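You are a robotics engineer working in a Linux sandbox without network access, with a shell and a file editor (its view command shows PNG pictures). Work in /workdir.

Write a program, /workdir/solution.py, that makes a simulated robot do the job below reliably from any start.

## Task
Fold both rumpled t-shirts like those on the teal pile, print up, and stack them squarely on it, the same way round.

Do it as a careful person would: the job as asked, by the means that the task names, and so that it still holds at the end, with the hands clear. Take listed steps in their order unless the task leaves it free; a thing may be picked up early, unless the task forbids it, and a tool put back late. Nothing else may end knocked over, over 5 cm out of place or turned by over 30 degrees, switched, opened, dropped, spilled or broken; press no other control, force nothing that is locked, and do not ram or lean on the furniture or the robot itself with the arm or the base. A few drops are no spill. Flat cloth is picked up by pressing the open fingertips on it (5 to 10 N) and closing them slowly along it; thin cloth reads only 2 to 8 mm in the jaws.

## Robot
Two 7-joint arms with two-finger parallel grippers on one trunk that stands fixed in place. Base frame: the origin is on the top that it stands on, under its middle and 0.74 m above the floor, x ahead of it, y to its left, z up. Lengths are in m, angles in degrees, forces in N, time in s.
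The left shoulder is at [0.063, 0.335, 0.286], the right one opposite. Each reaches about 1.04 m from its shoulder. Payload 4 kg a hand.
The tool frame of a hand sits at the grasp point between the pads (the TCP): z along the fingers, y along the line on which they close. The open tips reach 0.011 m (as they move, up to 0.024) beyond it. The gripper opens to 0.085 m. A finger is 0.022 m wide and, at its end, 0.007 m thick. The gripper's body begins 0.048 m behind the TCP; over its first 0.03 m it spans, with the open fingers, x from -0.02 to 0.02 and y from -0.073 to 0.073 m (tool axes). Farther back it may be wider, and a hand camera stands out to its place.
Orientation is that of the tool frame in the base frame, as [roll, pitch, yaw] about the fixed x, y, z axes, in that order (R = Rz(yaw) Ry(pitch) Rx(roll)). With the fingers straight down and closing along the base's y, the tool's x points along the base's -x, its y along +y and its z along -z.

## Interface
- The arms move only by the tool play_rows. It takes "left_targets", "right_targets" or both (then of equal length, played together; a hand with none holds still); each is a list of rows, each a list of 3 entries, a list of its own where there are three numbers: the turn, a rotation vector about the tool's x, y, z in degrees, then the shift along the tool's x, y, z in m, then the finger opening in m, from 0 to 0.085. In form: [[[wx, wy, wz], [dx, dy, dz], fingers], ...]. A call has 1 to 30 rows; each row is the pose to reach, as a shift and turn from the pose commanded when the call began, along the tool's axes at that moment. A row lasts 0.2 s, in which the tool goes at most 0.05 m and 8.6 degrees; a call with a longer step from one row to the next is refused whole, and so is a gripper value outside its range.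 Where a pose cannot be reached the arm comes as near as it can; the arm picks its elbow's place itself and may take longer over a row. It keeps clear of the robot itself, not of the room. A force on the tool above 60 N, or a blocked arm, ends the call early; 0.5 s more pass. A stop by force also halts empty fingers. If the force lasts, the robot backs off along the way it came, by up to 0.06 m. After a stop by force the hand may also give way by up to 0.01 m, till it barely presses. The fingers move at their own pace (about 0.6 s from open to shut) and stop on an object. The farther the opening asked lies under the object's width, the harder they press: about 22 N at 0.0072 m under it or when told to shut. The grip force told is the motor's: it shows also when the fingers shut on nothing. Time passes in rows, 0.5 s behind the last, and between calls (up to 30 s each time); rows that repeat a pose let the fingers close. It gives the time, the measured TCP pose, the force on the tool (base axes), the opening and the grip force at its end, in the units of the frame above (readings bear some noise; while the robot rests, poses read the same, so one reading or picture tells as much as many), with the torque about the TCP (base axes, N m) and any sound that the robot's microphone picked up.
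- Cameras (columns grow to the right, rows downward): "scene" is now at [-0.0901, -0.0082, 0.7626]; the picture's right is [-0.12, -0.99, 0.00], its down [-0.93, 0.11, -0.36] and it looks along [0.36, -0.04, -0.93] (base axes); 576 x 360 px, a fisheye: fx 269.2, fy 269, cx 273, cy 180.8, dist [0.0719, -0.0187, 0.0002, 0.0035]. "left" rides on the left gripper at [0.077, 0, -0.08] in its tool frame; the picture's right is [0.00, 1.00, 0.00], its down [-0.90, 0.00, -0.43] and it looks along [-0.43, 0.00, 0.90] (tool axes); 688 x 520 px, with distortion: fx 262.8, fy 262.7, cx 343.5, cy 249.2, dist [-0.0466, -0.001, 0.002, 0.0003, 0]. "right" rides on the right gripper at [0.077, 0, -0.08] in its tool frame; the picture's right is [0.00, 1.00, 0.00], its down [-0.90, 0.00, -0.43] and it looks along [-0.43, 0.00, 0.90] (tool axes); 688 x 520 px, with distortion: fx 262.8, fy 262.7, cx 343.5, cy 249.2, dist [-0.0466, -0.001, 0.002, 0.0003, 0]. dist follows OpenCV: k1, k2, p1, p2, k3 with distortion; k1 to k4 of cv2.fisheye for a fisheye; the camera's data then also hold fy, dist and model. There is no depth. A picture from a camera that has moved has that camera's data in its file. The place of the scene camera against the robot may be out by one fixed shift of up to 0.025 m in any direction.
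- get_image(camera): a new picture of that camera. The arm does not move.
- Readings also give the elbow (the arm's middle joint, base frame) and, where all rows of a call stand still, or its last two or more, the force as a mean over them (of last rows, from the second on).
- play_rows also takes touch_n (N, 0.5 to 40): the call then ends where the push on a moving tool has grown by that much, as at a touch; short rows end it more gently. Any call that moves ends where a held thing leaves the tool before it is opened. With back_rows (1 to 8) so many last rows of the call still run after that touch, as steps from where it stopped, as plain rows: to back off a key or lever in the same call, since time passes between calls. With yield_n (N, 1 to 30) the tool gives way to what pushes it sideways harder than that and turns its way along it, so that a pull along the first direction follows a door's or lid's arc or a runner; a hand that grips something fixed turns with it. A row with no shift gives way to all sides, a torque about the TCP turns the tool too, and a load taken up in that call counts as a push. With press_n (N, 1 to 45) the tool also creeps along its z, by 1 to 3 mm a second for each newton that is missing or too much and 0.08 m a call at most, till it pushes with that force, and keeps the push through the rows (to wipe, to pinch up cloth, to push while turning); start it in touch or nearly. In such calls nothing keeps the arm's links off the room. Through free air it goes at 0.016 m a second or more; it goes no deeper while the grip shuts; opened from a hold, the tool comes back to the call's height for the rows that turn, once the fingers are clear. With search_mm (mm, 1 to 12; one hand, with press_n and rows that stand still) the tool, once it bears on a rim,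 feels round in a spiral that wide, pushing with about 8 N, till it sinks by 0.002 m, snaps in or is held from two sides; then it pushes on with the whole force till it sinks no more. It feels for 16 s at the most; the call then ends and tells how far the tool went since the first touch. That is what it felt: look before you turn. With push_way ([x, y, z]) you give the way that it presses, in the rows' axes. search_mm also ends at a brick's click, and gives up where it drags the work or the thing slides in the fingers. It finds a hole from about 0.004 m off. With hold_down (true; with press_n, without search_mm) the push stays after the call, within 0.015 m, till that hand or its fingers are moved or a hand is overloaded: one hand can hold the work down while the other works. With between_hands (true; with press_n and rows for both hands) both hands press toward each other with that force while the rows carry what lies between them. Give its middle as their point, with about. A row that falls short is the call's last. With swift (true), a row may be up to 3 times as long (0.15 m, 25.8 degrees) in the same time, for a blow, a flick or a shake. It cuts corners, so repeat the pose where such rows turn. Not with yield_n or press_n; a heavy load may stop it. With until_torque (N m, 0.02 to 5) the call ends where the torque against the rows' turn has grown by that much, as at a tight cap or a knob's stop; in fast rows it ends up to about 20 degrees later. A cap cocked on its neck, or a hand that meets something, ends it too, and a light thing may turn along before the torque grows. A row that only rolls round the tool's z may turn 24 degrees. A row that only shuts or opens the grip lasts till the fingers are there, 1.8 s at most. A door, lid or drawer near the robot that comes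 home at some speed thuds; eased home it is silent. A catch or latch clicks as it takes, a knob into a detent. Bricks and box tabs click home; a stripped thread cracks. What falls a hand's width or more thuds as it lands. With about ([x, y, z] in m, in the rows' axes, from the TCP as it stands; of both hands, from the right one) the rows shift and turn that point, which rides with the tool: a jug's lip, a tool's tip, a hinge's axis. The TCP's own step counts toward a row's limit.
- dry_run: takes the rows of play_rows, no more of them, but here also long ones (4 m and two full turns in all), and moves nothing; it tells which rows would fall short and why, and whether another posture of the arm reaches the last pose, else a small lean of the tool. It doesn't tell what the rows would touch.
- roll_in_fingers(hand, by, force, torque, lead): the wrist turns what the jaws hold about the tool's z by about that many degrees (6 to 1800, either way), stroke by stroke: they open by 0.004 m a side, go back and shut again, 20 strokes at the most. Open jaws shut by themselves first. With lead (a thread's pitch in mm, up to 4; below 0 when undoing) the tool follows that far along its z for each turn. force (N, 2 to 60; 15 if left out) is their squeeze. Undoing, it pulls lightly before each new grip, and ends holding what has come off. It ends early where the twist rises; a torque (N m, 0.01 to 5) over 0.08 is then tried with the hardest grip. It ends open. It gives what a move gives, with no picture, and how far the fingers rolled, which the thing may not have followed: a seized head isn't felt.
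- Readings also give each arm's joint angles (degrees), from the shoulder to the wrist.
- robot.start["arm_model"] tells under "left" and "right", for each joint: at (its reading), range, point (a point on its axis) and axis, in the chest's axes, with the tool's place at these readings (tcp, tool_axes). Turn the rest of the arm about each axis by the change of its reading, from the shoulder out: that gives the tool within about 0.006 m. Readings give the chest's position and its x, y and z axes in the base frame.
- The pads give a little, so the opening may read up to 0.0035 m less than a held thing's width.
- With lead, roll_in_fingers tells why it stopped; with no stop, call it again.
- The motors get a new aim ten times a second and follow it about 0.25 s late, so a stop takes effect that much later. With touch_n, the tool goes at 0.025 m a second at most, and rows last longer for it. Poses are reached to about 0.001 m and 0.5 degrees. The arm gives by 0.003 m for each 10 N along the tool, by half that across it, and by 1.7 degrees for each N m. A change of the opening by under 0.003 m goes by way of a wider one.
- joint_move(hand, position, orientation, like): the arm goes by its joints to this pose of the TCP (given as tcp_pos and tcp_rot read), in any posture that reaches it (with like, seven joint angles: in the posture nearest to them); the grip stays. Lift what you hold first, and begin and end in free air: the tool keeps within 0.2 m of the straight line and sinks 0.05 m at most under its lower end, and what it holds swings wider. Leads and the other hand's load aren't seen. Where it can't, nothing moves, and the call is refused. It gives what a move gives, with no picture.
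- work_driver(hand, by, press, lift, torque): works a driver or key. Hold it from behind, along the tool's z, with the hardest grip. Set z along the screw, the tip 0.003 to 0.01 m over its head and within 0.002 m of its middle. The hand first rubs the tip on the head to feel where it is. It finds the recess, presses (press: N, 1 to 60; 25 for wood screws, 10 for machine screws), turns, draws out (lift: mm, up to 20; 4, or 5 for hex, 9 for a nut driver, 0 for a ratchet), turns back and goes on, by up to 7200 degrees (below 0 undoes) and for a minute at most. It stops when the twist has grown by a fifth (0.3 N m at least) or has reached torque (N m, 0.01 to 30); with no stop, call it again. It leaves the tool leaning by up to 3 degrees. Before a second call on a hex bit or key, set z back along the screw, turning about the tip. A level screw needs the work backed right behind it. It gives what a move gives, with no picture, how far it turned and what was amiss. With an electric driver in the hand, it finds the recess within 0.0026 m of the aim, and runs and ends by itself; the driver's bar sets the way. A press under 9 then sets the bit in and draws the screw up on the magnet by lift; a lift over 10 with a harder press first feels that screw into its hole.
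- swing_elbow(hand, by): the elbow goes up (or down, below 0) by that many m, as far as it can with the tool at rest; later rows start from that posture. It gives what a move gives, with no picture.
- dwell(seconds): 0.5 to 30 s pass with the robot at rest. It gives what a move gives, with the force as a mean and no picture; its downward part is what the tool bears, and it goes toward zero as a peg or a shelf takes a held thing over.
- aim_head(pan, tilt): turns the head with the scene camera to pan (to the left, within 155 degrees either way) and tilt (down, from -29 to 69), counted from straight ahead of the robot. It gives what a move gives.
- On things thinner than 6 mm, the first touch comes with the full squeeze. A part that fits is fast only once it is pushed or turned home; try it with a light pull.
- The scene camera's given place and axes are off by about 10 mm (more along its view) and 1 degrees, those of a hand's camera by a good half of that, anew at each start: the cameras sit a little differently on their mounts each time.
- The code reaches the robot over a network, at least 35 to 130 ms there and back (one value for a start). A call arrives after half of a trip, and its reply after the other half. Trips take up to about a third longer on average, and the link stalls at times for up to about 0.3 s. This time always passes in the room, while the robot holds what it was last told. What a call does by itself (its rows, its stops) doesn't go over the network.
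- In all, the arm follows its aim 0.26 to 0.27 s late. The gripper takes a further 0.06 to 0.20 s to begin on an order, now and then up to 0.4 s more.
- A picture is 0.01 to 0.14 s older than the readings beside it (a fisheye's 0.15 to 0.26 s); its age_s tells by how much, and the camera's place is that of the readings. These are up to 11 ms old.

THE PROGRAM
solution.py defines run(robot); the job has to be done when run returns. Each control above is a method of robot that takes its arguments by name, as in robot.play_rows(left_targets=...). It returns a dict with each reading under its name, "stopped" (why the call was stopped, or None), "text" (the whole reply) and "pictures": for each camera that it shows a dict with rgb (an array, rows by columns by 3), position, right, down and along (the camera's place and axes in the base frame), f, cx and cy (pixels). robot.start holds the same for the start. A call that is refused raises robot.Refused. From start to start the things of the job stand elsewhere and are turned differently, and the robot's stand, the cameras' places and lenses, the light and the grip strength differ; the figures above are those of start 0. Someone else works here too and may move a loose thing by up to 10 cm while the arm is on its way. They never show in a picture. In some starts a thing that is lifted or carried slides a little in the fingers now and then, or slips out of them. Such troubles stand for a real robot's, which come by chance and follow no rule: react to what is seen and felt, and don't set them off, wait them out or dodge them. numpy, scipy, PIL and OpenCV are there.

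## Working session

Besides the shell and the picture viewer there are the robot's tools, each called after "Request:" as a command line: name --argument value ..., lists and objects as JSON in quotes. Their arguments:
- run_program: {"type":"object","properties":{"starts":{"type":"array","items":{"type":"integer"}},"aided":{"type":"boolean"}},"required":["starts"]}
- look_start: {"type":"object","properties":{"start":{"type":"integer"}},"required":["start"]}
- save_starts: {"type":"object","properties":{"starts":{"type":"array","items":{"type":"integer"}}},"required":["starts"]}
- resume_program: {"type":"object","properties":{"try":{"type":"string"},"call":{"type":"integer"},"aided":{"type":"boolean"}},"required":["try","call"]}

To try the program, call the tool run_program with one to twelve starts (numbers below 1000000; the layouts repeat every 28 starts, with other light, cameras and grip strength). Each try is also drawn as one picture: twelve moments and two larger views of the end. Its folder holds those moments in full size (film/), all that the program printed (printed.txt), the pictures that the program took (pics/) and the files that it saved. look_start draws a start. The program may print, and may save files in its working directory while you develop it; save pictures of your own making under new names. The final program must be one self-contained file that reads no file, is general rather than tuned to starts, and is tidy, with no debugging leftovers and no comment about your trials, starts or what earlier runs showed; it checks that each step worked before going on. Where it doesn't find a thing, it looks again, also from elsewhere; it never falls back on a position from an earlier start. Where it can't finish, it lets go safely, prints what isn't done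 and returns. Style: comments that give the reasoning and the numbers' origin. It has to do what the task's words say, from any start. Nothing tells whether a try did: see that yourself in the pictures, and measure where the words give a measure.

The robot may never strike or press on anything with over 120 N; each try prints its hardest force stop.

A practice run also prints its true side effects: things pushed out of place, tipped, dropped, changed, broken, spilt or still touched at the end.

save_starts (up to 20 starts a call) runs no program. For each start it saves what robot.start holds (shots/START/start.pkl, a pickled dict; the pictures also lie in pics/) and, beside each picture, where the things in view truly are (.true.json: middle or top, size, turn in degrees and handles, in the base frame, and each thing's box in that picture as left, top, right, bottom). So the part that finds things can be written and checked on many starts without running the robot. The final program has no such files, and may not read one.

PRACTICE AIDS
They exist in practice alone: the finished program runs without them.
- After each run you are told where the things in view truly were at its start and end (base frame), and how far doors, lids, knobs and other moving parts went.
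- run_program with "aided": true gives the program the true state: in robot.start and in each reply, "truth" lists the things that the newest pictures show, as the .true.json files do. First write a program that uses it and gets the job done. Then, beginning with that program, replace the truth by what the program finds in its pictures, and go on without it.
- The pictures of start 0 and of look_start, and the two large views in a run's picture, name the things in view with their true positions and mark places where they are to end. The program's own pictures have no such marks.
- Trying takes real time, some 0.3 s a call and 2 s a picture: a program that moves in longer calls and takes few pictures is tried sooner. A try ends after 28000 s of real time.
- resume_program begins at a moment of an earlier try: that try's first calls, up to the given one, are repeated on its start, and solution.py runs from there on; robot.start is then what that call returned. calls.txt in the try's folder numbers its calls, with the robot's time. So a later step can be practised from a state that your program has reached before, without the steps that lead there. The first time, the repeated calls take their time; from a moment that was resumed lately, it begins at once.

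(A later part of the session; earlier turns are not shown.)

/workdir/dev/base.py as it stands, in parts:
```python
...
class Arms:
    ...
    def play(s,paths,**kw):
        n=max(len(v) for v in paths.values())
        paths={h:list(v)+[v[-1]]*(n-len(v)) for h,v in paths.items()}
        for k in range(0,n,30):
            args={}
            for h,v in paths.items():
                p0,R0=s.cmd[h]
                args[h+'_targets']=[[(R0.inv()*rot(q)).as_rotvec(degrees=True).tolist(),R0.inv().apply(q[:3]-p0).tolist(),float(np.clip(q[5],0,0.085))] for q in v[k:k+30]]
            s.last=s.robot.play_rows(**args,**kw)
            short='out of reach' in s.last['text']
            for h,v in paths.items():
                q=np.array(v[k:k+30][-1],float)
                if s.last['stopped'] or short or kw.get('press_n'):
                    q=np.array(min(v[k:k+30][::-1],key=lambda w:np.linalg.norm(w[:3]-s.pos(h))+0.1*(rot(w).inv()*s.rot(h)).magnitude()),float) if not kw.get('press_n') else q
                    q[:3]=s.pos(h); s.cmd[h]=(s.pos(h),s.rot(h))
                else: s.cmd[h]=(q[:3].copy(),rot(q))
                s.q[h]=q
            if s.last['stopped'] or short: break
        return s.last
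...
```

View /workdir/dev/v.png

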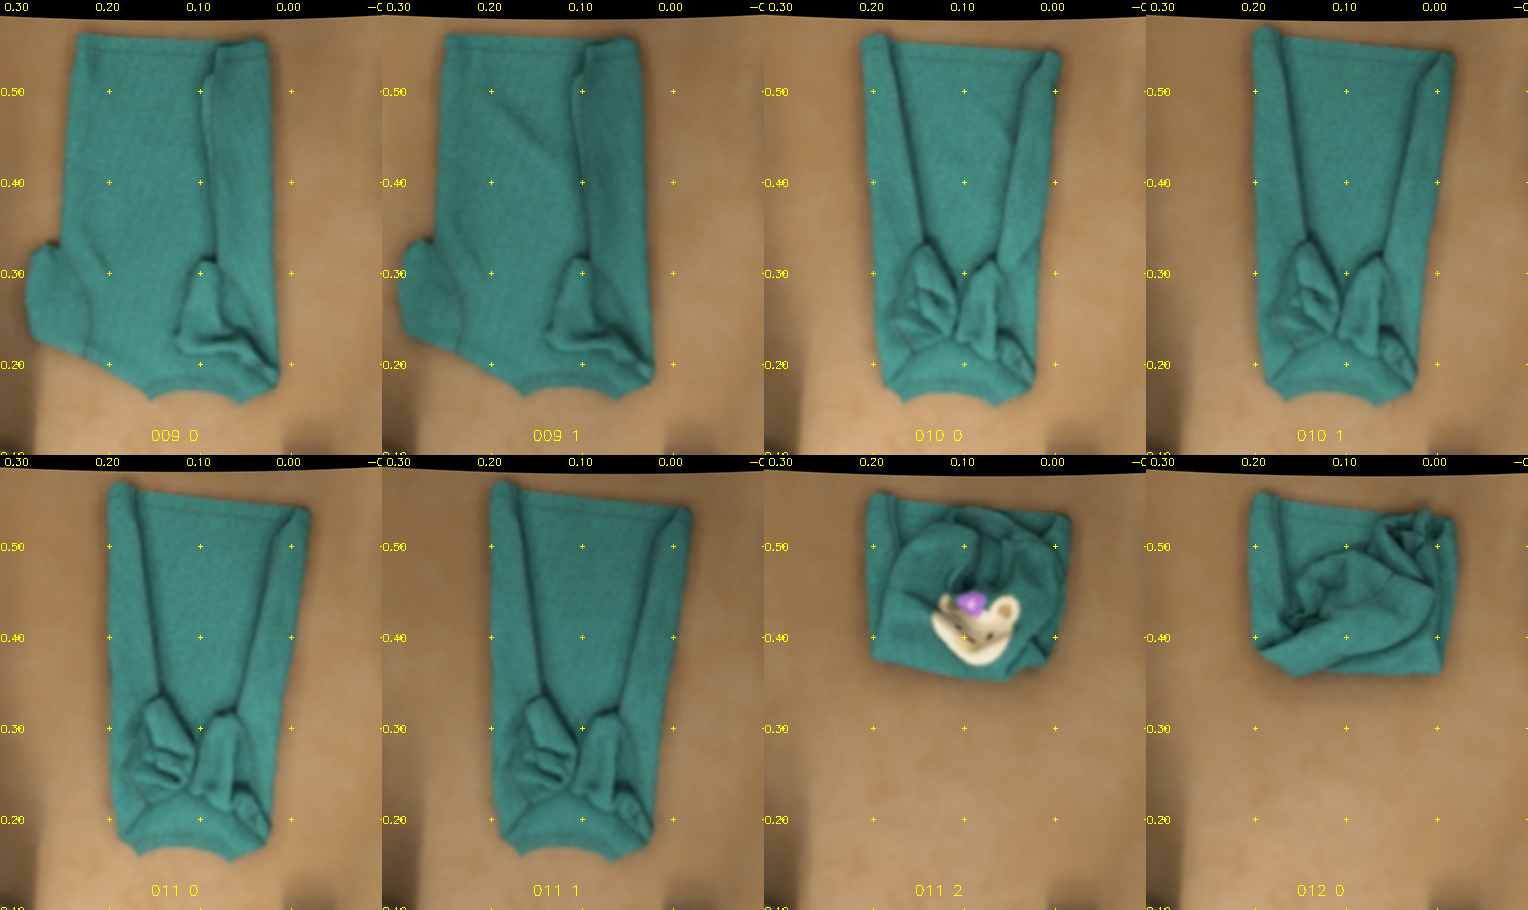

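```bash
cd /workdir; python3 - <<'E'
import pickle,numpy as np
s=pickle.load(open('shots/0/start.pkl','rb'))
print(s.keys())
for h in ('left','right'):
    m=s['arm_model'][h]
    print(h, m.keys() if isinstance(m,dict) else '')
    for k,v in m.items():
        if isinstance(v,list) and isinstance(v[0],dict):
            for j in v: print('  ',j)
        else: print(k,v)
print({k:(v if k!='rgb' else v.shape) for k,v in s['pictures']['left'].items()})
E
grep -h -i -E "out of reach|joint . at|itself|clear" runs/*/log.txt runs/*/printed.txt 2>/dev/null | cut -c1-200 | sort | uniq | head -20; cat runs/013_start1/printed.txt | cut -c1-300
```

```text
dict_keys(['stopped', 'text', 't', 'left_tcp_pos', 'left_tcp_rot', 'left_wrist_force', 'left_torque', 'left_gripper_width', 'left_finger_force', 'left_joint angles', 'left_elbow', 'right_tcp_pos', 'right_tcp_rot', 'right_wrist_force', 'right_torque', 'right_gripper_width', 'right_finger_force', 'right_joint angles', 'right_elbow', 'chest position', 'chest axes', 'head pan, tilt', 'pictures', 'arm_model'])
left dict_keys(['at', 'range', 'point', 'axis', 'slides', 'tcp', 'tool_axes'])
at [28.03, 41.41, -16.74, 44.88, 11.02, 94.84, 140.18]
range [[-175.0, 175.0], [-126.0, 126.0], [-175.0, 175.0], [2.0, 145.0], [-175.0, 175.0], [-117.0, 117.0], [-175.0, 175.0]]
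point [[0.06, 0.33, -0.1283], [0.0625, 0.3347, 0.0], [0.1883, 0.275, 0.1578], [0.3071, 0.2048, 0.3168], [0.4625, 0.0671, 0.3357], [0.5435, -0.0006, 0.3446], [0.5434, -0.0008, 0.1772]]
axis [[0.0, 0.0, -1.0], [0.47, 0.8827, 0.0], [0.5838, -0.3109, 0.75], [0.6408, 0.7437, -0.1906], [0.7655, -0.6379, 0.0845], [0.6402, 0.7682, -0.0001], [0.0001, -0.0003, -1.0]]
slides [False, False, False, False, False, False, False]
tcp [0.5434, -0.0008, 0.0351]
tool_axes [[-1.0, -0.0002, -0.0001], [-0.0002, 1.0, -0.0003], [0.0001, -0.0003, -1.0]]
right dict_keys(['at', 'range', 'point', 'axis', 'slides', 'tcp', 'tool_axes'])
at [11.5, 35.12, 50.26, 76.6, -26.67, 80.31, -142.14]
range [[-175.0, 175.0], [-126.0, 126.0], [-175.0, 175.0], [2.0, 145.0], [-175.0, 175.0], [-117.0, 117.0], [-175.0, 175.0]]
point [[0.06, -0.33, -0.1283], [0.0611, -0.3353, 0.0], [0.1809, -0.3174, 0.1721], [0.3026, -0.2885, 0.3414], [0.468, -0.4098, 0.3035], [0.5505, -0.4737, 0.2857], [0.5507, -0.4736, 0.1183]]
axis [[0.0, 0.0, 1.0], [-0.1994, 0.9799, 0.0], [-0.5637, -0.1147, -0.818], [0.4889, 0.7519, -0.4423], [-0.7783, 0.605, 0.1681], [0.6137, 0.7895, 0.0001], [-0.0002, 0.0, 1.0]]
slides [False, False, False, False, False, False, False]
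tcp [0.5507, -0.4736, -0.0238]
tool_axes [[-1.0, 0.0, -0.0002], [0.0, 1.0, 0.0], [0.0002, 0.0, -1.0]]
{'position': array([ 0.4664, -0.0009,  0.4013]), 'right': array([6.0e-04, 1.0e+00, 1.4e-03]), 'down': array([ 0.9023, -0.0012,  0.431 ]), 'along': array([ 0.431 ,  0.001 , -0.9023]), 'f': 262.8, 'cx': 343.5, 'cy': 249.2, 'fy': 262.7, 'dist': array([-0.0466, -0.001 ,  0.002 ,  0.0003,  0.    ]), 'model': 'radial', 'age_s': 0.126, 'rgb': (520, 688, 3)}
     left hand out of reach, approached as far as the arm can: row 1 (row 1: joint 4 at its end (1 is at the shoulder); short by 0.021 m and 0.0 degrees)
     left hand out of reach, approached as far as the arm can: row 1 (row 1: joint 4 at its end (1 is at the shoulder); short by 0.034 m and 2.0 degrees)
     left hand out of reach, approached as far as the arm can: row 1 (row 1: joint 4 at its end (1 is at the shoulder); short by 0.038 m and 0.0 degrees)
     left hand out of reach, approached as far as the arm can: row 1 (row 1: the arm would meet the other arm; short by 0.005 m and 7.0
     left hand out of reach, approached as far as the arm can: row 12 (row 12: joint 4 at its end (1 is at the shoulder); short by 0.00
     left hand out of reach, approached as far as the arm can: row 12 (row 12: joint 4 at its end (1 is at the shoulder); short by 0.01
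     left hand out of reach, approached as far as the arm can: row 13 (row 13: joint 4 at its end (1 is at the shoulder); short by 0.03
     left hand out of reach, approached as far as the arm can: row 15 (row 15: joint 4 at its end (1 is at the shoulder); short by 0.017 m and 2.0 degrees)
     left hand out of reach, approached as far as the arm can: row 17 (row 17: joint 4 at its end (1 is at the shoulder); short by 0.00
     left hand out of reach, approached as far as the arm can: row 2 (row 2: joint 4 at its end (1 is at the shoulder); short by 0.0 m 
     left hand out of reach, approached as far as the arm can: row 3 (row 3: joint 4 at its end (1 is at the shoulder); short by 0.0 m and 0.0 degrees)
     left hand out of reach, approached as far as the arm can: row 4 (row 4: joint 6, 7 at its end (1 is at the shoulder); short by 0.0
     left hand out of reach, approached as far as the arm can: row 8 (row 8: the arm would meet the other arm; short by 0.013 m and 1.0
     right hand out of reach, approached as far as the arm can: row 1 (row 1: joint 6, 7 at its end (1 is at the shoulder); short by 0.011 m and 0.0 degrees)
     right hand out of reach, approached as far as the arm can: row 1 (row 1: joint 6, 7 at its end (1 is at the shoulder); short by 0.013 m and 0.0 degrees)
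     right hand out of reach, approached as far as the arm can: row 1 (row 1: joint 6, 7 at its end (1 is at the shoulder); short by 0.021 m and 1.0 degrees)
     right hand out of reach, approached as far as the arm can: row 1 (row 1: joint 6, 7 at its end (1 is at the shoulder); short by 0.034 m and 0.0 degrees)
     right hand out of reach, approached as far as the arm can: row 1 (row 1: joint 6, 7 at its end (1 is at the shoulder); short by 0.04 m and 2.0 degrees)
     right hand out of reach, approached as far as the arm can: row 1 (row 1: the arm would meet the other arm; short by 0.004 m and 2.
     right hand out of reach, approached as far as the arm can: row 12 (row 12: joint 6, 7 at its end (1 is at the shoulder); short by 0.007 m and 1.0 degrees)
```

```bash
cd /workdir; ls runs/012_start8 runs/012_start8/film; python3 - <<'E'
import cv2,glob
f=sorted(glob.glob('runs/012_start8/film/*'))
ims=[cv2.imread(x) for x in f]
print([i.shape for i in ims])
E
```

```text
runs/012_start8:
calls.txt
film
film.png
log.txt
pics
pics.pkl
printed.txt
solution.py

runs/012_start8/film:
00_89s.png
01_96s.png
02_102s.png
03_102s.png
04_108s.png
05_114s.png
06_121s.png
07_125s.png
08_132s.png
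09_132s.png
10_132s.png
11_132s.png
[(400, 640, 3), (400, 640, 3), (400, 640, 3), (400, 640, 3), (400, 640, 3), (400, 640, 3), (400, 640, 3), (400, 640, 3), (400, 640, 3), (400, 640, 3), (400, 640, 3), (400, 640, 3)]
```

```bash
cd /workdir; python3 - <<'E'
import cv2,glob,numpy as np
f=sorted(glob.glob('runs/012_start8/film/*'))
ims=[cv2.imread(f[i]) for i in (1,2,5,6)]
cv2.imwrite('dev/v.png',np.vstack([np.hstack(ims[:2]),np.hstack(ims[2:])]))
E
grep -h -A8 "^pinch" runs/012_start8/log.txt | cut -c1-220 | head -30
```

```text
pinch: t=98.2 real=32 |l [0.195 0.169 0.029] F[1.4 0.1 9.0] w=0.0 g=23.2 |r [0.189 0.056 0.029] F[0.5 -1.8 9.3] w=1.8 g=32.8
arc: t=102.0 real=57 |l [0.528 0.15 0.039] F[0.7 -0.5 0.2] w=0.0 g=23.1 |r [0.521 0.036 0.039] F[-0.1 0.0 0.5] w=1.8 g=32.9
[0.457 0.093] 0.19799999999999995 0.22600000000000003 0.0
pinch: t=117.4 real=117 |l [0.521 0.152 0.028] F[1.2 -0.6 6.8] w=2.9 g=33.5 |r [0.521 0.031 0.031] F[-0.9 0.9 7.5] w=2.4 g=30.7
up: t=120.4 real=162 |l [0.362 0.151 0.267] F[-0.8 0.7 0.0] w=2.9 g=33.1 |r [0.363 0.032 0.267] F[0.6 1.0 -0.1] w=2.4 g=30.6
put: t=125.0 real=213 |l [0.507 -0.135 0.072] F[-0.2 0.1 0.0] w=2.9 g=32.8 |r [0.507 -0.259 0.073] F[-1.5 -0.8 0.5] w=2.4 g=30.7
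end: t=132.0 real=261 |l [0.398 0.201 0.294] F[0.6 -0.3 -0.5] w=35.2 g=0.1 |r [0.42 -0.198 0.247] F[0.1 0.2 -0.1] w=85.1 g=0.0
```

View /workdir/dev/v.png

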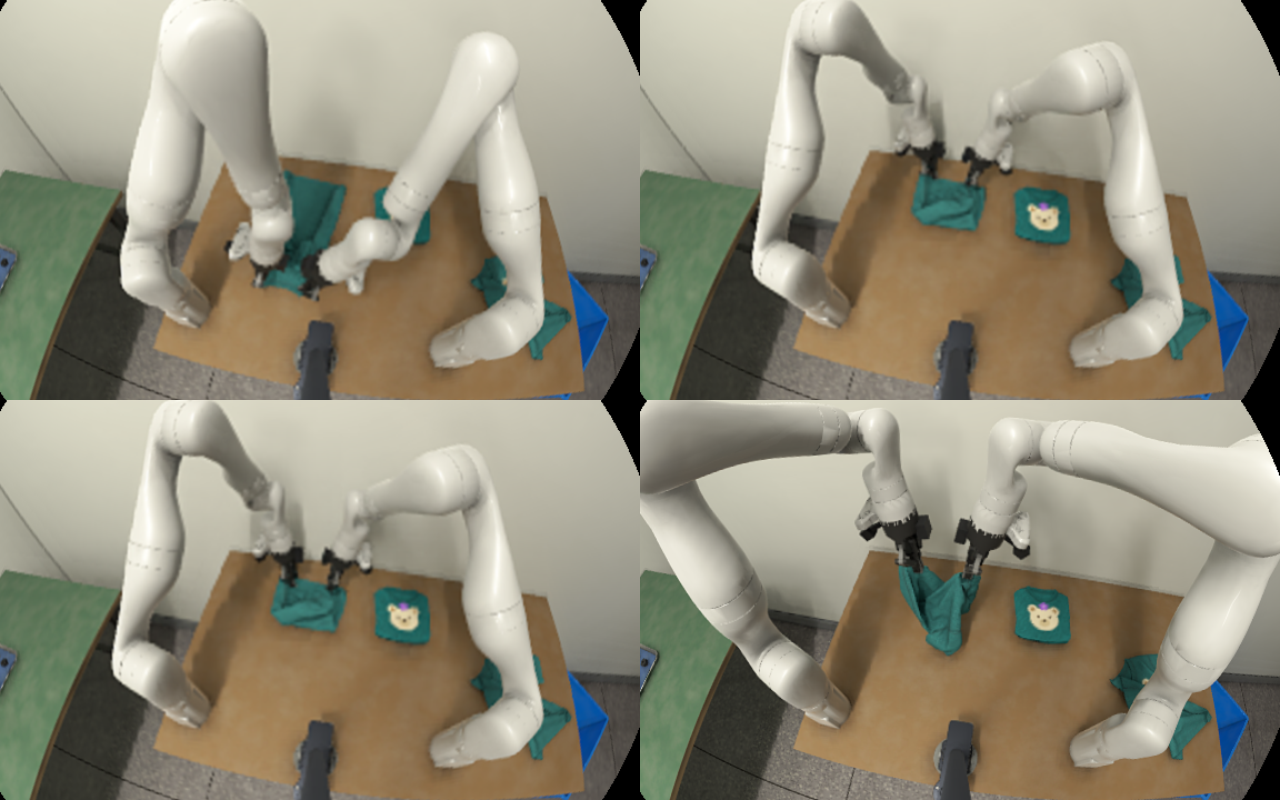

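```bash
cd /workdir; tail -22 runs/007_start8/solution.py | cut -c1-260; cat > dev/calsim.py <<'E'
import numpy as np
from scipy.spatial.transform import Rotation as R
DOWN=R.from_matrix(np.diag([-1,1,-1.]))
C=np.array([[0,1,0],[-.9023,0,-.431],[-.431,0,.9023]]).T
def cam(q,e):
    M=(R.from_euler('ZY',q[3:5],degrees=True)*DOWN).as_matrix()
    A=M@C; p=np.array(q[:3])+M@[.077,0,-.104]
    return p+A@e[:3],A@R.from_rotvec(e[3:6]).as_matrix()
def px(q,e,P):
    p,A=cam(q,e); v=(P-p)@A; return 262*v[:2]/v[2]
def hit(q,e,uv,z):
    p,A=cam(q,e); d=A@[*(uv/262),1]; return (p+d*(z-p[2])/d[2])[:2]
def J(f,x):
    return np.stack([(f(x+1e-6*np.eye(len(x))[i])-f(x))/1e-6 for i in range(len(x))],1)
def test(views,P=np.array([.467,-.196,.042]),sig=0.25):
    x0=np.r_[np.zeros(6),P]
    H=J(lambda x:np.concatenate([px(q,x[:6],x[6:]) for q in views]),x0)/sig
    S=np.linalg.inv(H.T@H+np.diag([1/.004**2]*3+[1/.008**2]*3+[1,1,1/.01**2]))
    look=[.29,.1,.40,180,7]; out=[]
    for G in ([.2,.1,0],[.55,.25,0],[.55,-.05,0],[.25,.3,0]):
        uv=px(look,np.zeros(6),np.array(G)); K=J(lambda x:hit(look,x[:6],uv,0),x0)
        out.append(1000*np.sqrt(np.trace(K@S@K.T)))
    print(np.round(out,1),'P',np.round(1000*np.sqrt(np.diag(S)[6:]),1),[np.round(px(q,np.zeros(6),P)+[343,249]).astype(int).tolist() for q in views])
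test([[.29,.1,.40,180,7]])
test([[.29,.1,.40,180,7],[.42,-.05,.38,270,0],[.40,-.17,.36,110,20]])
test([[.29,.1,.40,180,7],[.42,-.05,.38,270,0],[.40,-.17,.36,110,20],[.40,-.2,.2,180,0]])
test([[.29,.1,.40,180,7],[.42,-.08,.38,270,0],[.40,-.17,.36,110,20],[.40,-.3,.15,180,0],[.40,-.1,.15,180,0]])
test([[.29,.1,.40,180,7],[.42,-.08,.38,270,0],[.42,-.13,.15,260,0],[.45,-.2,.15,100,0],[.42,-.15,.36,110,10]])
test([[.29,.1,.40,180,7],[.47,-.12,.33,265,0],[.42,-.13,.15,265,0],[.47,-.2,.15,85,0],[.42,-.13,.33,85,10]])
E
python3 dev/calsim.py
```

```text
    a.go(dict(left=dict(p=[*L,0.12],yaw=180,pitch=pl_,g=op),right=dict(p=[R[0],R[1]-0.1,0.12],yaw=180,g=op)),dict(right=dict(p=R)),both(z=0.05)); brief(a,'over')
    zl,zr=tipz(pl_),tipz(0)
    if mode==0:
        a.go(dict(left=dict(z=zl),right=dict(z=zr),n=2)); brief(a,'down')
        a.go(both(g=0)); brief(a,'shut')
    if mode==1:
        a.go(dict(left=dict(z=zl),right=dict(z=zr),n=2)); brief(a,'down')
        a.go(dict(left=dict(g=0,yaw=186),right=dict(g=0,yaw=186),n=6)); brief(a,'shut')
    if mode==2:
        a.go(dict(left=dict(z=zl+0.004),right=dict(z=zr+0.004),n=2)); brief(a,'down')
        a.go(dict(left={},right={},n=3),both(g=0),press_n=7); brief(a,'shut')
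    if mode==3:
        a.go(dict(left=dict(z=zl+0.004),right=dict(z=zr+0.004),n=2)); brief(a,'down')
        a.go(dict(left={},right={},n=3),press_n=7); brief(a,'press')
        a.go(both(g=0)); brief(a,'shut')
    a.go(both(z=0.12),dict(left=dict(p=[0.46,0.13+w,0.42],pitch=0,yaw=180),right=dict(p=[0.46,0.13-w,0.42],yaw=180))); brief(a,'up')
    a.go(dict(left=dict(p=[0.46,0.13+w+0.08]),right=dict(p=[0.46,0.13-w-0.08])),step=0.005,touch_n=1.5); brief(a,'stretch'); shot(a,'scene')
    w=(a.pos('left')[1]-a.pos('right')[1])/2-0.003
    def P(x,z,**k): return dict(left=dict(p=[x,0.11+w,z],**k),right=dict(p=[x,0.11-w,z],**k))
    a.go(P(0.5,0.40),P(0.44,0.3),P(0.2,0.07,pitch=-20),P(0.17,0.035)); brief(a,'lay')
    a.go(both(g=0.04),both(z=0.12)); 
    a.go(dict(left=dict(p=[0.33,0.12,0.38],pitch=7,g=0.085),right=dict(p=[0.35,-0.3,0.3],pitch=0)));shot(a,'left'); brief(a,'end')
[8.5 9.1 9.1 8.9] P [ 6.7  9.5 10. ] [[532, 85]]
[1.3 2.3 1.7 2.1] P [0.5 1.1 4.8] [[532, 85], [368, 255], [311, 217]]
[1.1 1.5 1.4 1.4] P [0.5 1.  4.3] [[532, 85], [368, 255], [311, 217], [339, 136]]
[0.7 1.3 1.1 1.1] P [0.3 0.4 2. ] [[532, 85], [369, 240], [311, 217], [204, 139], [472, 139]]
[1.  1.6 1.4 1.5] P [0.3 0.3 2.7] [[532, 85], [369, 240], [404, 280], [323, 225], [325, 175]]
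[0.9 1.7 1.5 1.4] P [0.2 0.3 2.7] [[532, 85], [345, 230], [398, 284], [347, 228], [307, 173]]
```

```bash
mkdir -p /workdir/src && cd /workdir && cat > src/a_arms.py <<'E'
"""Fold two rumpled t-shirts, print up, and stack them on the pile of folded ones.

Each shirt is hung from two hands to open it, laid face down beside the pile, folded in
at both sides, folded collar to hem and carried onto the pile. Every step begins with a
new picture, which checks the step before it and decides what comes next.
Lengths are in m, angles in degrees, forces in N.
"""
import itertools
from dataclasses import dataclass

import cv2
import numpy as np
from scipy import ndimage as ndi
from scipy.optimize import least_squares
from scipy.spatial.distance import cdist
from scipy.spatial.transform import Rotation


class Setback(Exception):
    """A step did not work out; the job goes on from a new look."""


class Stuck(Exception):
    """The job cannot be finished."""


def unit(angle):
    return np.array([np.cos(np.radians(angle)), np.sin(np.radians(angle))])


def bearing(vector):
    return np.degrees(np.arctan2(vector[..., 1], vector[..., 0]))


def wrap(angle):
    return (angle + 180) % 360 - 180


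# ------------------------------------------------------------------------------ arms

HANDS = ("left", "right")
LEFT, RIGHT = 0, 1
SIDES = np.array([1, -1])

# A hand's pose is seven numbers: the point between the fingertips, three angles and the
# opening. At yaw 180 the camera is on the far side and the fingers close along y. Lean
# turns the hand about the closing line, which keeps both tips level; roll lowers one.
X, Y, Z, YAW, LEAN, ROLL, GAP = range(7)
FINGERS_DOWN = np.diag([-1.0, 1.0, -1.0])
TIP = 0.024                     # fingertips beyond the TCP (data sheet)
WRIST, FOREARM, UPPER_ARM = 0.31, 0.314, 0.421      # from the arm model's joint points
SHOULDERS = np.array([[0.063, 0.335, 0.286], [0.063, -0.335, 0.286]])
POSTS = np.array([[0, 0], [0.06, 0.33], [0.06, -0.33]])     # head pole and arm bases
POST_RADIUS, POST_TOPS = 0.055, np.array([0.85, 0.34, 0.34])

# Balls (x, y, z, radius in the tool frame) that cover the fingers, their linkages, the
# camera, the wrist's own camera housing and the body up to the wrist joint.
HAND_BALLS = np.array([
    [0, 0.03, -0.01, 0.016], [0, -0.03, -0.01, 0.016],
    [0, 0.047, -0.065, 0.023], [0, -0.047, -0.065, 0.023],
    [0.068, 0, -0.09, 0.03], [0.045, 0.025, -0.19, 0.03], [0.045, -0.025, -0.19, 0.03],
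    [0, 0, -0.105, 0.04], [0, 0, -0.15, 0.046], [0, 0, -0.2, 0.046],
    [0, 0, -0.255, 0.048], [0, 0, -0.31, 0.055]])
LINK_STATIONS = np.array([0.33, 0.67, 1.0])         # balls along forearm and upper arm
RADII = np.r_[HAND_BALLS[:, 3], [0.052] * 6]
CLEARANCE = 0.01                # kept between the two arms
LEANS = np.arange(-55.0, 56.0, 5.0)
ROW_SHIFT, ROW_TURN = 0.042, 8.0        # a little under what one row may do
TRAVEL_HEIGHT = 0.12            # over the pile with both shirts on it


def tool_axes(poses):
    turn = Rotation.from_euler("ZYX", poses[..., YAW:GAP].reshape(-1, 3), degrees=True)
    return (turn.as_matrix() @ FINGERS_DOWN).reshape(*poses.shape[:-1], 3, 3)


def altered(poses, hands=(LEFT, RIGHT), **values):
    """A copy of both hands' poses with some entries (xy, z, yaw, ...) set anew."""
    columns = dict(xy=slice(X, Z), z=Z, yaw=YAW, lean=LEAN, roll=ROLL, gap=GAP)
    poses = poses.copy()
    for name, value in values.items():
        poses[list(hands), columns[name]] = value
    return poses


def subdivide(stations, shift=ROW_SHIFT):
    """Poses of both hands, a row apart, on straight lines through the stations."""
    path = [stations[0]]
    for start, end in zip(stations, stations[1:]):
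        step = end - start
        rows = max(np.linalg.norm(step[:, :YAW], axis=1).max() / shift,
                   np.linalg.norm(step[:, YAW:GAP], axis=1).max() / ROW_TURN)
        rows = max(1, int(np.ceil(rows - 1e-6)))
        path += [start + step * row / rows for row in range(1, rows + 1)]
    return np.array(path)


@dataclass
class Room:
    """What the arms have to keep clear of; the robot only keeps clear of itself."""
    far_edge: float = 0.55      # the wall stands right behind it; cautious until seen
    pile: "Frame" = None
    pile_top: float = 0.0


def arm_balls(hand, poses, room):
    """The balls that cover an arm, and by how much (m) each pose breaks a limit."""
    axes = tool_axes(poses)
    tcp = poses[..., :YAW] - TIP * axes[..., 2]
    balls = tcp[..., None, :] + np.einsum("...ij,kj->...ki", axes, HAND_BALLS[:, :3])
    wrist, shoulder = tcp - WRIST * axes[..., 2], SHOULDERS[hand]
    span = np.linalg.norm(wrist - shoulder, axis=-1)
    along = (wrist - shoulder) / span[..., None]
    up = np.array([0, 0, 1]) - along[..., 2:] * along
    up /= np.linalg.norm(up, axis=-1, keepdims=True)
    foot = np.minimum((UPPER_ARM**2 - FOREARM**2 + span**2) / (2 * span), UPPER_ARM)[..., None]
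    elbow = shoulder + foot * along + np.sqrt(UPPER_ARM**2 - foot**2) * up
    bend = np.degrees(np.arccos(np.clip(np.sum((wrist - elbow) * axes[..., 2], -1) / FOREARM, -1, 1)))
    twist = np.abs(poses[..., YAW] - 180 - bearing(along))

    # Joint 4 allows spans of 0.245 to 0.735, joint 6 a bend of 117, joint 7 a twist of
    # 175, of which the elbow's swing takes some. A degree is counted as 3 mm.
    excess = [0.258 - span, span - 0.715, 0.003 * (bend - 110), 0.003 * (twist - 140)]
    radii = HAND_BALLS[:, 3]
    excess.append((balls[..., 0] + radii - room.far_edge - 0.005).max(-1))
    to_posts = np.linalg.norm(balls[..., None, :2] - POSTS, axis=-1)
    into_posts = np.minimum(POST_RADIUS - to_posts, POST_TOPS - balls[..., 2:])
    excess.append((into_posts.max(-1) + radii + CLEARANCE).max(-1))
    floor = 0.015
    if room.pile is not None:
        over_pile = room.pile.outside(balls[..., 2:, :2]) < 0.7 * radii[2:]
        floor = np.where(over_pile, room.pile_top + 0.005, floor)
    excess.append((floor + radii[2:] - balls[..., 2:, 2]).max(-1))

    stations = LINK_STATIONS[:, None]
    forearm = wrist[..., None, :] + stations * (elbow - wrist)[..., None, :]
    upper_arm = elbow[..., None, :] + stations * (shoulder - elbow)[..., None, :]
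    return np.concatenate([balls, forearm, upper_arm], -2), np.maximum(np.max(excess, 0), 0)


@dataclass
class Plan:
    path: np.ndarray
    cost: float
    excess: float

    @property
    def fits(self):
        return self.excess < 0.005      # the limits above hold that much in reserve


def plan_leans(stations, room, keep_first=True, keep_last=False):
    """Choose both hands' lean along a path: in reach, clear, and as upright as may be.

    Dynamic programming over all pairs of leans, row by row.
    """
    path = subdivide(stations)
    rows, count = len(path), len(LEANS)
    poses = np.repeat(path[:, :, None], count, 2)
    poses[..., LEAN] = LEANS
    (left, left_excess), (right, right_excess) = (
        arm_balls(hand, poses[:, hand], room) for hand in (LEFT, RIGHT))
    gaps = np.empty((rows, count, count))
    for row in range(rows):
        apart = cdist(left[row].reshape(-1, 3), right[row].reshape(-1, 3))
        apart = apart.reshape(count, len(RADII), count, len(RADII))
        gaps[row] = ((apart - RADII[:, None, None]).min(1) - RADII).min(-1)
    excess = left_excess[:, :, None] + right_excess[:, None, :] + np.maximum(CLEARANCE - gaps, 0)
    # Leaning costs most down at the cloth, where the pads should meet it squarely.
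    weight = np.where(path[..., Z] < 0.03, 1.0, 0.2)
    tilt = weight[..., None] * (LEANS / 20) ** 2
    cost = (2000 * excess + 20 * np.maximum(0.025 - gaps, 0)
            + tilt[:, LEFT, :, None] + tilt[:, RIGHT, None, :])
    for row, keep in ((0, keep_first), (-1, keep_last)):
        if keep:
            index = tuple(np.abs(LEANS - path[row, :, LEAN, None]).argmin(1))
            cost[row] = np.inf
            cost[row][index] = 0
    change = np.abs(LEANS[:, None] - LEANS)
    change = np.where(change <= 15, 0.15 * (change / 5) ** 2, np.inf)
    for row in range(1, rows):
        best = (cost[row - 1][:, None, :] + change[:, :, None]).min(0)
        cost[row] += (best[:, :, None] + change).min(1)
    worst, step_cost = 0, 0
    for row in reversed(range(rows)):
        index = np.unravel_index((cost[row] + step_cost).argmin(), (count, count))
        step_cost = change[index[LEFT]][:, None] + change[index[RIGHT]]
        if row or not keep_first:
            path[row, :, LEAN] = LEANS[list(index)]
            worst = max(worst, excess[row][index])
    if keep_first:      # a path that begins outside a limit may work its way back in
        worst -= excess[0][index]
    return Plan(path, cost[-1].min(), worst)


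class Arms:
    """Moves both hands along planned paths and knows what they were last told."""

    def __init__(self, robot, room):
        self.robot, self.room, self.reply = robot, room, robot.start
        self.pose = np.zeros((2, 7))
        for hand, name in enumerate(HANDS):
            # Joint 7 tells on which side of its stop the hand is, and so which way is free.
            forearm = np.subtract(self.reply[name + "_tcp_pos"], self.reply[name + "_elbow"])
            yaw = 180 + bearing(forearm) - SIDES[hand] * self.reply[name + "_joint angles"][6]
            self.pose[hand] = self.measured(hand, yaw, min(self.width(hand), 0.085))

    def width(self, hand):
        return self.reply[HANDS[hand] + "_gripper_width"]

    def measured(self, hand, near_yaw, gap):
        """The pose that the hand is being sent to, as far as the readings tell."""
        name = HANDS[hand]
        axes = Rotation.from_euler("xyz", self.reply[name + "_tcp_rot"], degrees=True).as_matrix()
        yaw, lean, roll = Rotation.from_matrix(axes @ FINGERS_DOWN).as_euler("ZYX", degrees=True)
        give = np.array([0.00015, 0.00015, 0.0003]) * self.reply[name + "_wrist_force"]   # m per N
        tip = self.reply[name + "_tcp_pos"] + TIP * axes[:, 2] - give
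        return np.array([*tip, near_yaw + wrap(yaw - near_yaw), lean, roll, gap])

    def play(self, stations, hands=(LEFT, RIGHT), shift=ROW_SHIFT, **options):
        """Go straight through the stations, without planning."""
        path = subdivide([self.pose, *stations], shift)[1:]
        for first in range(0, len(path), 30):
            part, targets = path[first:first + 30], {}
            for hand in hands:
                start, axes = tool_axes(self.pose[hand]), tool_axes(part[:, hand])
                turns = Rotation.from_matrix(start.T @ axes).as_rotvec(degrees=True)
                shifts = (part[:, hand, :YAW] - TIP * axes[..., 2]
                          - self.pose[hand, :YAW] + TIP * start[:, 2]) @ start
                gaps = part[:, hand, GAP].clip(0, 0.085)
                targets[HANDS[hand] + "_targets"] = [
                    list(row) for row in zip(turns.tolist(), shifts.tolist(), gaps.tolist())]
            self.reply = self.robot.play_rows(**targets, **options)
            stopped, missed = self.reply["stopped"], 0
            for hand in hands:
                goal = part[-1, hand]
                now = self.measured(hand, part[:, hand, YAW].mean(), goal[GAP])
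                miss = max(np.linalg.norm((now - goal)[:YAW]), 0.002 * np.abs(now - goal)[YAW:GAP].max())
                self.pose[hand] = now if stopped or options or miss > 0.003 else goal
                missed = max(missed, miss)
            if stopped and "touch_n" in options and "left the tool" not in stopped:
                return
            if stopped:
                raise Setback(stopped)
            if missed > 0.025 and not options:
                raise Setback("an arm fell short of its goal")

    def follow(self, stations):
        """Go through the stations with whatever lean they need."""
        plan = plan_leans([self.pose, *stations], self.room)
        if not plan.fits:
            raise Setback("the path is out of reach")
        self.play(plan.path[1:])

    def travel(self, goal):
        """Take empty hands to the goal: both at once, else one by one, else by a detour."""
        if np.abs(goal - self.pose)[:, :YAW].max() < 0.004 and np.abs(goal - self.pose)[:, YAW:GAP].max() < 2:
            return
        first = altered(self.pose, z=np.maximum(self.pose[:, Z], TRAVEL_HEIGHT))
        last = altered(goal, z=np.maximum(goal[:, Z], TRAVEL_HEIGHT))
        apart = altered(last, xy=[[0.38, 0.25], [0.38, -0.25]], z=0.2, yaw=180, roll=0)
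        ways = [[]]
        for lead, other in ((LEFT, RIGHT), (RIGHT, LEFT)):
            halfway, aside = first.copy(), apart.copy()
            halfway[lead], aside[lead] = last[lead], last[lead]
            ways += [[halfway], [aside]]
        for way in ways + [[apart]]:
            stations = [self.pose, first, *way, last, goal]
            stations = [self.pose] + [now for before, now in zip(stations, stations[1:]) if (now != before).any()]
            plan = plan_leans(stations, self.room, keep_last=True)
            if plan.fits and np.isfinite(plan.cost):
                plan.path[-1] = goal
                return self.play(plan.path[1:])
        raise Setback("there is no clear way for the hands")
E
cat > src/b_see.py <<'E'


# ---------------------------------------------------------------------------- seeing

# Pictures are laid onto a map of the table with cells of 2 mm, about one pixel of a
# hand camera from where it overlooks a whole shirt.
CELL = 0.002
MAP_ORIGIN = np.array([-0.12, -0.9])
MAP = MAP_ORIGIN + CELL * np.moveaxis(np.indices((420, 710)), 0, -1)
CLOTH_HEIGHT = 0.005            # of the outline of a shirt that lies on the table
SHIRT_AREA = 0.015              # less than even a heap covers; a flat shirt covers 0.13
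BEAR_AREA = 0.005               # a little under what the print's cream face covers


def sample(field, points):
    """A map's values at points of the table."""
    cells = np.moveaxis((np.asarray(points) - MAP_ORIGIN) / CELL, -1, 0)
    return ndi.map_coordinates(field, cells.reshape(2, -1), order=1, mode="nearest").reshape(cells.shape[1:])


def depth_map(mask):
    """How far each cell lies inside the mask; negative outside it."""
    def distance(cells):
        return cv2.distanceTransform(cells.astype("u1"), cv2.DIST_L2, 5)
    return CELL * np.where(mask, distance(mask) - 0.5, 0.5 - distance(~mask))


def blobs(mask, least_area):
    """The mask's connected parts, largest first."""
    labels, _ = ndi.label(mask)
    areas = np.bincount(labels.ravel())[1:] * CELL**2
    return [labels == index + 1 for index in np.argsort(-areas) if areas[index] >= least_area]


def area(mask):
    return mask.sum() * CELL**2


def middle(mask):
    return MAP[mask].mean(0)


def camera_pose(picture, mount):
    """The camera's place and axes, with its mount's shift and turn (rad) put right."""
    axes = np.column_stack([picture["right"], picture["down"], picture["along"]])
    return picture["position"] + axes @ mount[:3], axes @ Rotation.from_rotvec(mount[3:]).as_matrix()


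class View:
    """A hand camera's picture laid onto the map at one height and sorted by colour."""

    def __init__(self, picture, mount, height, far_edge=np.inf):
        self.picture, self.height = picture, height
        position, axes = camera_pose(picture, mount)
        x, y, z = np.moveaxis((np.dstack([MAP, np.full(MAP.shape[:2], height)]) - position) @ axes, -1, 0)
        x, y = x / np.maximum(z, 1e-3), y / np.maximum(z, 1e-3)
        r2 = np.minimum(x * x + y * y, 5)
        k1, k2, p1, p2, k3 = picture["dist"]
        radial = 1 + r2 * (k1 + r2 * (k2 + r2 * k3))
        u = picture["cx"] + picture["f"] * (x * radial + 2 * p1 * x * y + p2 * (r2 + 2 * x * x))
        v = picture["cy"] + picture["fy"] * (y * radial + 2 * p2 * x * y + p1 * (r2 + 2 * y * y))
        self.seen = (r2 < 4.5) & (u > 2) & (u < picture["rgb"].shape[1] - 3) & (v > 2)
        # The fingers hide the picture's lower half, but for the strip between them.
        self.seen &= (y < 0.11) | ((np.abs(x) < 0.3) & (y < 0.65))
        self.rgb = cv2.remap(cv2.GaussianBlur(picture["rgb"], (0, 0), 0.6),
                             u.astype("f4"), v.astype("f4"), cv2.INTER_LINEAR)

        # Colours are taken against the table's brown, which cancels light and colour cast.
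        red, green, blue = np.moveaxis(self.rgb.astype("f4") + 1, -1, 0)
        brown = self.seen & (red > 1.12 * green) & (green > 1.1 * blue) & (green > 35)
        if brown.sum() < 200:
            raise Setback("the table is not in the picture")
        red, green, blue = (channel / np.median(channel[brown]) for channel in (red, green, blue))
        warm, cold = red / green, blue / green
        self.table = self.seen & (abs(warm - 1) < 0.1) & (abs(cold - 1) < 0.2) & (green < 1.4)
        # Only what is on the table counts, not the wall, the bin or the next table.
        top = ndi.binary_opening(self.table, iterations=2)
        across = MAP[top][:, 1]
        near = self.seen & (MAP[..., 0] < far_edge)
        near &= (MAP[..., 1] < across.max() + 0.03) & (MAP[..., 1] > across.min() - 0.03)
        self.teal = ndi.binary_opening(near & (warm < 0.62) & (cold > 1.1) & (cold < 2.1))
        near &= depth_map(self.teal) > -0.05
        self.cream = ndi.binary_opening(near & (warm > 0.62) & (warm < 0.9) & (cold < 1.36) & (green > 1.3))
        self.purple = ndi.binary_opening(near & (warm > 0.85) & (cold > 1.9) & (green > 0.4))
        self.print = self.cream | self.purple
        self.cloth = ndi.binary_fill_holes(ndi.binary_closing(self.teal | self.print, iterations=2))

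    def flower_near(self, point, within):
        """The middle of the print's purple flower nearest to the point, or None."""
        flowers = [middle(blob) for blob in blobs(self.purple, 0.0002)]
        flowers = [flower for flower in flowers if np.linalg.norm(flower - point) < within]
        return min(flowers, key=lambda flower: np.linalg.norm(flower - point), default=None)


@dataclass
class Frame:
    """A place on the table with a heading, and the size of the rectangle round it."""
    centre: np.ndarray
    heading: float
    length: float = 0.0
    width: float = 0.0

    def axes(self):
        return np.array([unit(self.heading), unit(self.heading + 90)])

    def to_table(self, local):
        return self.centre + np.asarray(local) @ self.axes()

    def to_local(self, points):
        return (points - self.centre) @ self.axes().T

    def outside(self, points):
        """How far points lie outside the rectangle."""
        return (np.abs(self.to_local(points)) - [self.length / 2, self.width / 2]).max(-1)


def segment(start, end, count=12):
    return np.linspace(start, end, count)


def fit_frame(mask, guess, outline, sized=False):
    """Move the frame until its outline lies on the mask's; also how deep each point lies."""
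    depth = depth_map(mask)

    def frame(values):
        size = values[3:] if sized else (guess.length, guess.width)
        return Frame(values[:2], np.degrees(values[2]), *size)

    def depths(values):
        return sample(depth, frame(values).to_table(outline(frame(values))))

    values = [*guess.centre, np.radians(guess.heading)] + [guess.length, guess.width] * sized
    # First roughly, then so that flaps and tucks of over 4 mm hardly count.
    for scale in (0.02, 0.004):
        values = least_squares(depths, values, loss="cauchy", f_scale=scale, diff_step=1e-3,
                               x_scale=0.01, max_nfev=60).x
    return frame(values), depths(values)


def rectangle(frame):
    """Points on a folded shirt's four sides, short of its rounded corners."""
    half = np.array([frame.length, frame.width]) / 2
    sides = [segment((side, -0.75), (side, 0.75)) for side in SIDES]
    return half * np.concatenate(sides + [side[:, ::-1] for side in sides])


def folded_shirts(view):
    """Frames, headed to the collar, of all that shows the whole print on a rectangle."""
    found = []
    for face in blobs(ndi.binary_fill_holes(view.cream), BEAR_AREA / 2):
        flower = view.flower_near(middle(face), 0.07)
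        if flower is not None:      # the flower sits on the bear's head, toward the collar
            guess = Frame((flower + middle(face)) / 2, bearing(flower - middle(face)), 0.19, 0.19)
            frame, depths = fit_frame(view.cloth, guess, rectangle, sized=True)
            if 0.14 < min(frame.length, frame.width) and max(frame.length, frame.width) < 0.25:
                found.append((np.abs(depths).mean(), frame))
    return sorted(found, key=lambda pair: pair[0])


# The shirt as it lies flat, measured in pictures of it: along it from the middle toward
# the hem, and across it from the middle line.
SHIRT_LENGTH, HALF_BODY = 0.40, 0.145
NECK = np.array([[-0.186, 0.0], [-0.189, 0.025], [-0.2, 0.051], [-0.184, 0.075]])


def shirt_outline(half_widths):
    """Hem, left side, right side and neck of a shirt whose sides are that far out."""
    left, right = half_widths
    hem = segment((0.2, 0.03 - right), (0.2, left - 0.03))
    # An unfolded side ends at the sleeve; a folded one runs on to the shoulder.
    sides = [segment((0.17, side * half), (0.0 if half > 0.12 else -0.14, side * half))
             for side, half in zip(SIDES, half_widths)]
    across = np.linspace(-0.07, 0.07, 12)
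    neck = np.column_stack([np.interp(np.abs(across), NECK[:, 1], NECK[:, 0]), across])
    return np.concatenate([hem, *sides, neck])


def hull_corners(mask):
    hull = cv2.convexHull((1000 * MAP[mask]).astype("f4"))
    return cv2.approxPolyDP(hull, 12, True)[:, 0] / 1000


def inside_corner(mask, corner):
    """The point nearest to a corner that has cloth under a finger's width all round."""
    inner = MAP[depth_map(mask) >= 0.016]
    return inner[np.linalg.norm(inner - corner, axis=1).argmin()]


def edge_along(mask, start, direction):
    """Where the mask ends on a line from a point in it, as a mean over a finger's width."""
    steps = np.arange(0, 0.3, 0.001)
    lines = start + steps[:, None, None] * unit(direction) + np.outer([-0.007, 0, 0.007], unit(direction + 90))
    return start + steps[(sample(mask.astype("f4"), lines) < 0.5).argmax(0)].mean() * unit(direction)
E
cat > src/c_job.py <<'E'


# --------------------------------------------------------------------------- the job

PINCH_GAP = 0.04                # gathers a ridge of 2 cm, deep enough to hold
PINCH_PRESS = 7.0               # the middle of the 5 to 10 N that the cloth wants
HOVER = 0.055                   # over the highest rumple
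EMPTY = 0.0008                  # jaws that read less hold no cloth, or too little
HANG_HEIGHT = 0.45              # a shirt of 0.4 hangs free from here
HEM_TO_EDGE = 0.045             # leaves room between the hands and the wall
LOOK_HEIGHT = 0.42              # a hand camera takes in a whole shirt from here
PACKET_THICKNESS = 0.022        # a folded shirt, as those of the pile
EDGE_ROLL = 4.0                 # puts the outer fingertip 3 mm lower than the inner
HALF_SPOT = 0.06
HALF_OVER = 0.0
CARRY_SPOT = 0.06
CARRY_SHORT = 0.01


@dataclass
class Spot:
    """Where to pinch, and the direction from the inner finger to the outer one."""
    point: np.ndarray
    outward: float
    roll: float = 0.0


@dataclass
class Shirt:
    """A shirt as one picture shows it."""
    view: View
    mask: np.ndarray

    @property
    def print(self):
        return self.view.print & self.mask


def edge_spot(mask, start, outward, roll=0.0):
    """A pinch with the outer finger just on the cloth's edge."""
    return Spot(edge_along(mask, start, outward) - PINCH_GAP / 2 * unit(outward), outward, roll)


def fold_arc(poses, hands, targets, height):
    """Stations that turn the held edge over to the targets.

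    A half circle about the crease would keep the cloth taut and drag it; a fifth lower
    leaves it slack.
    """
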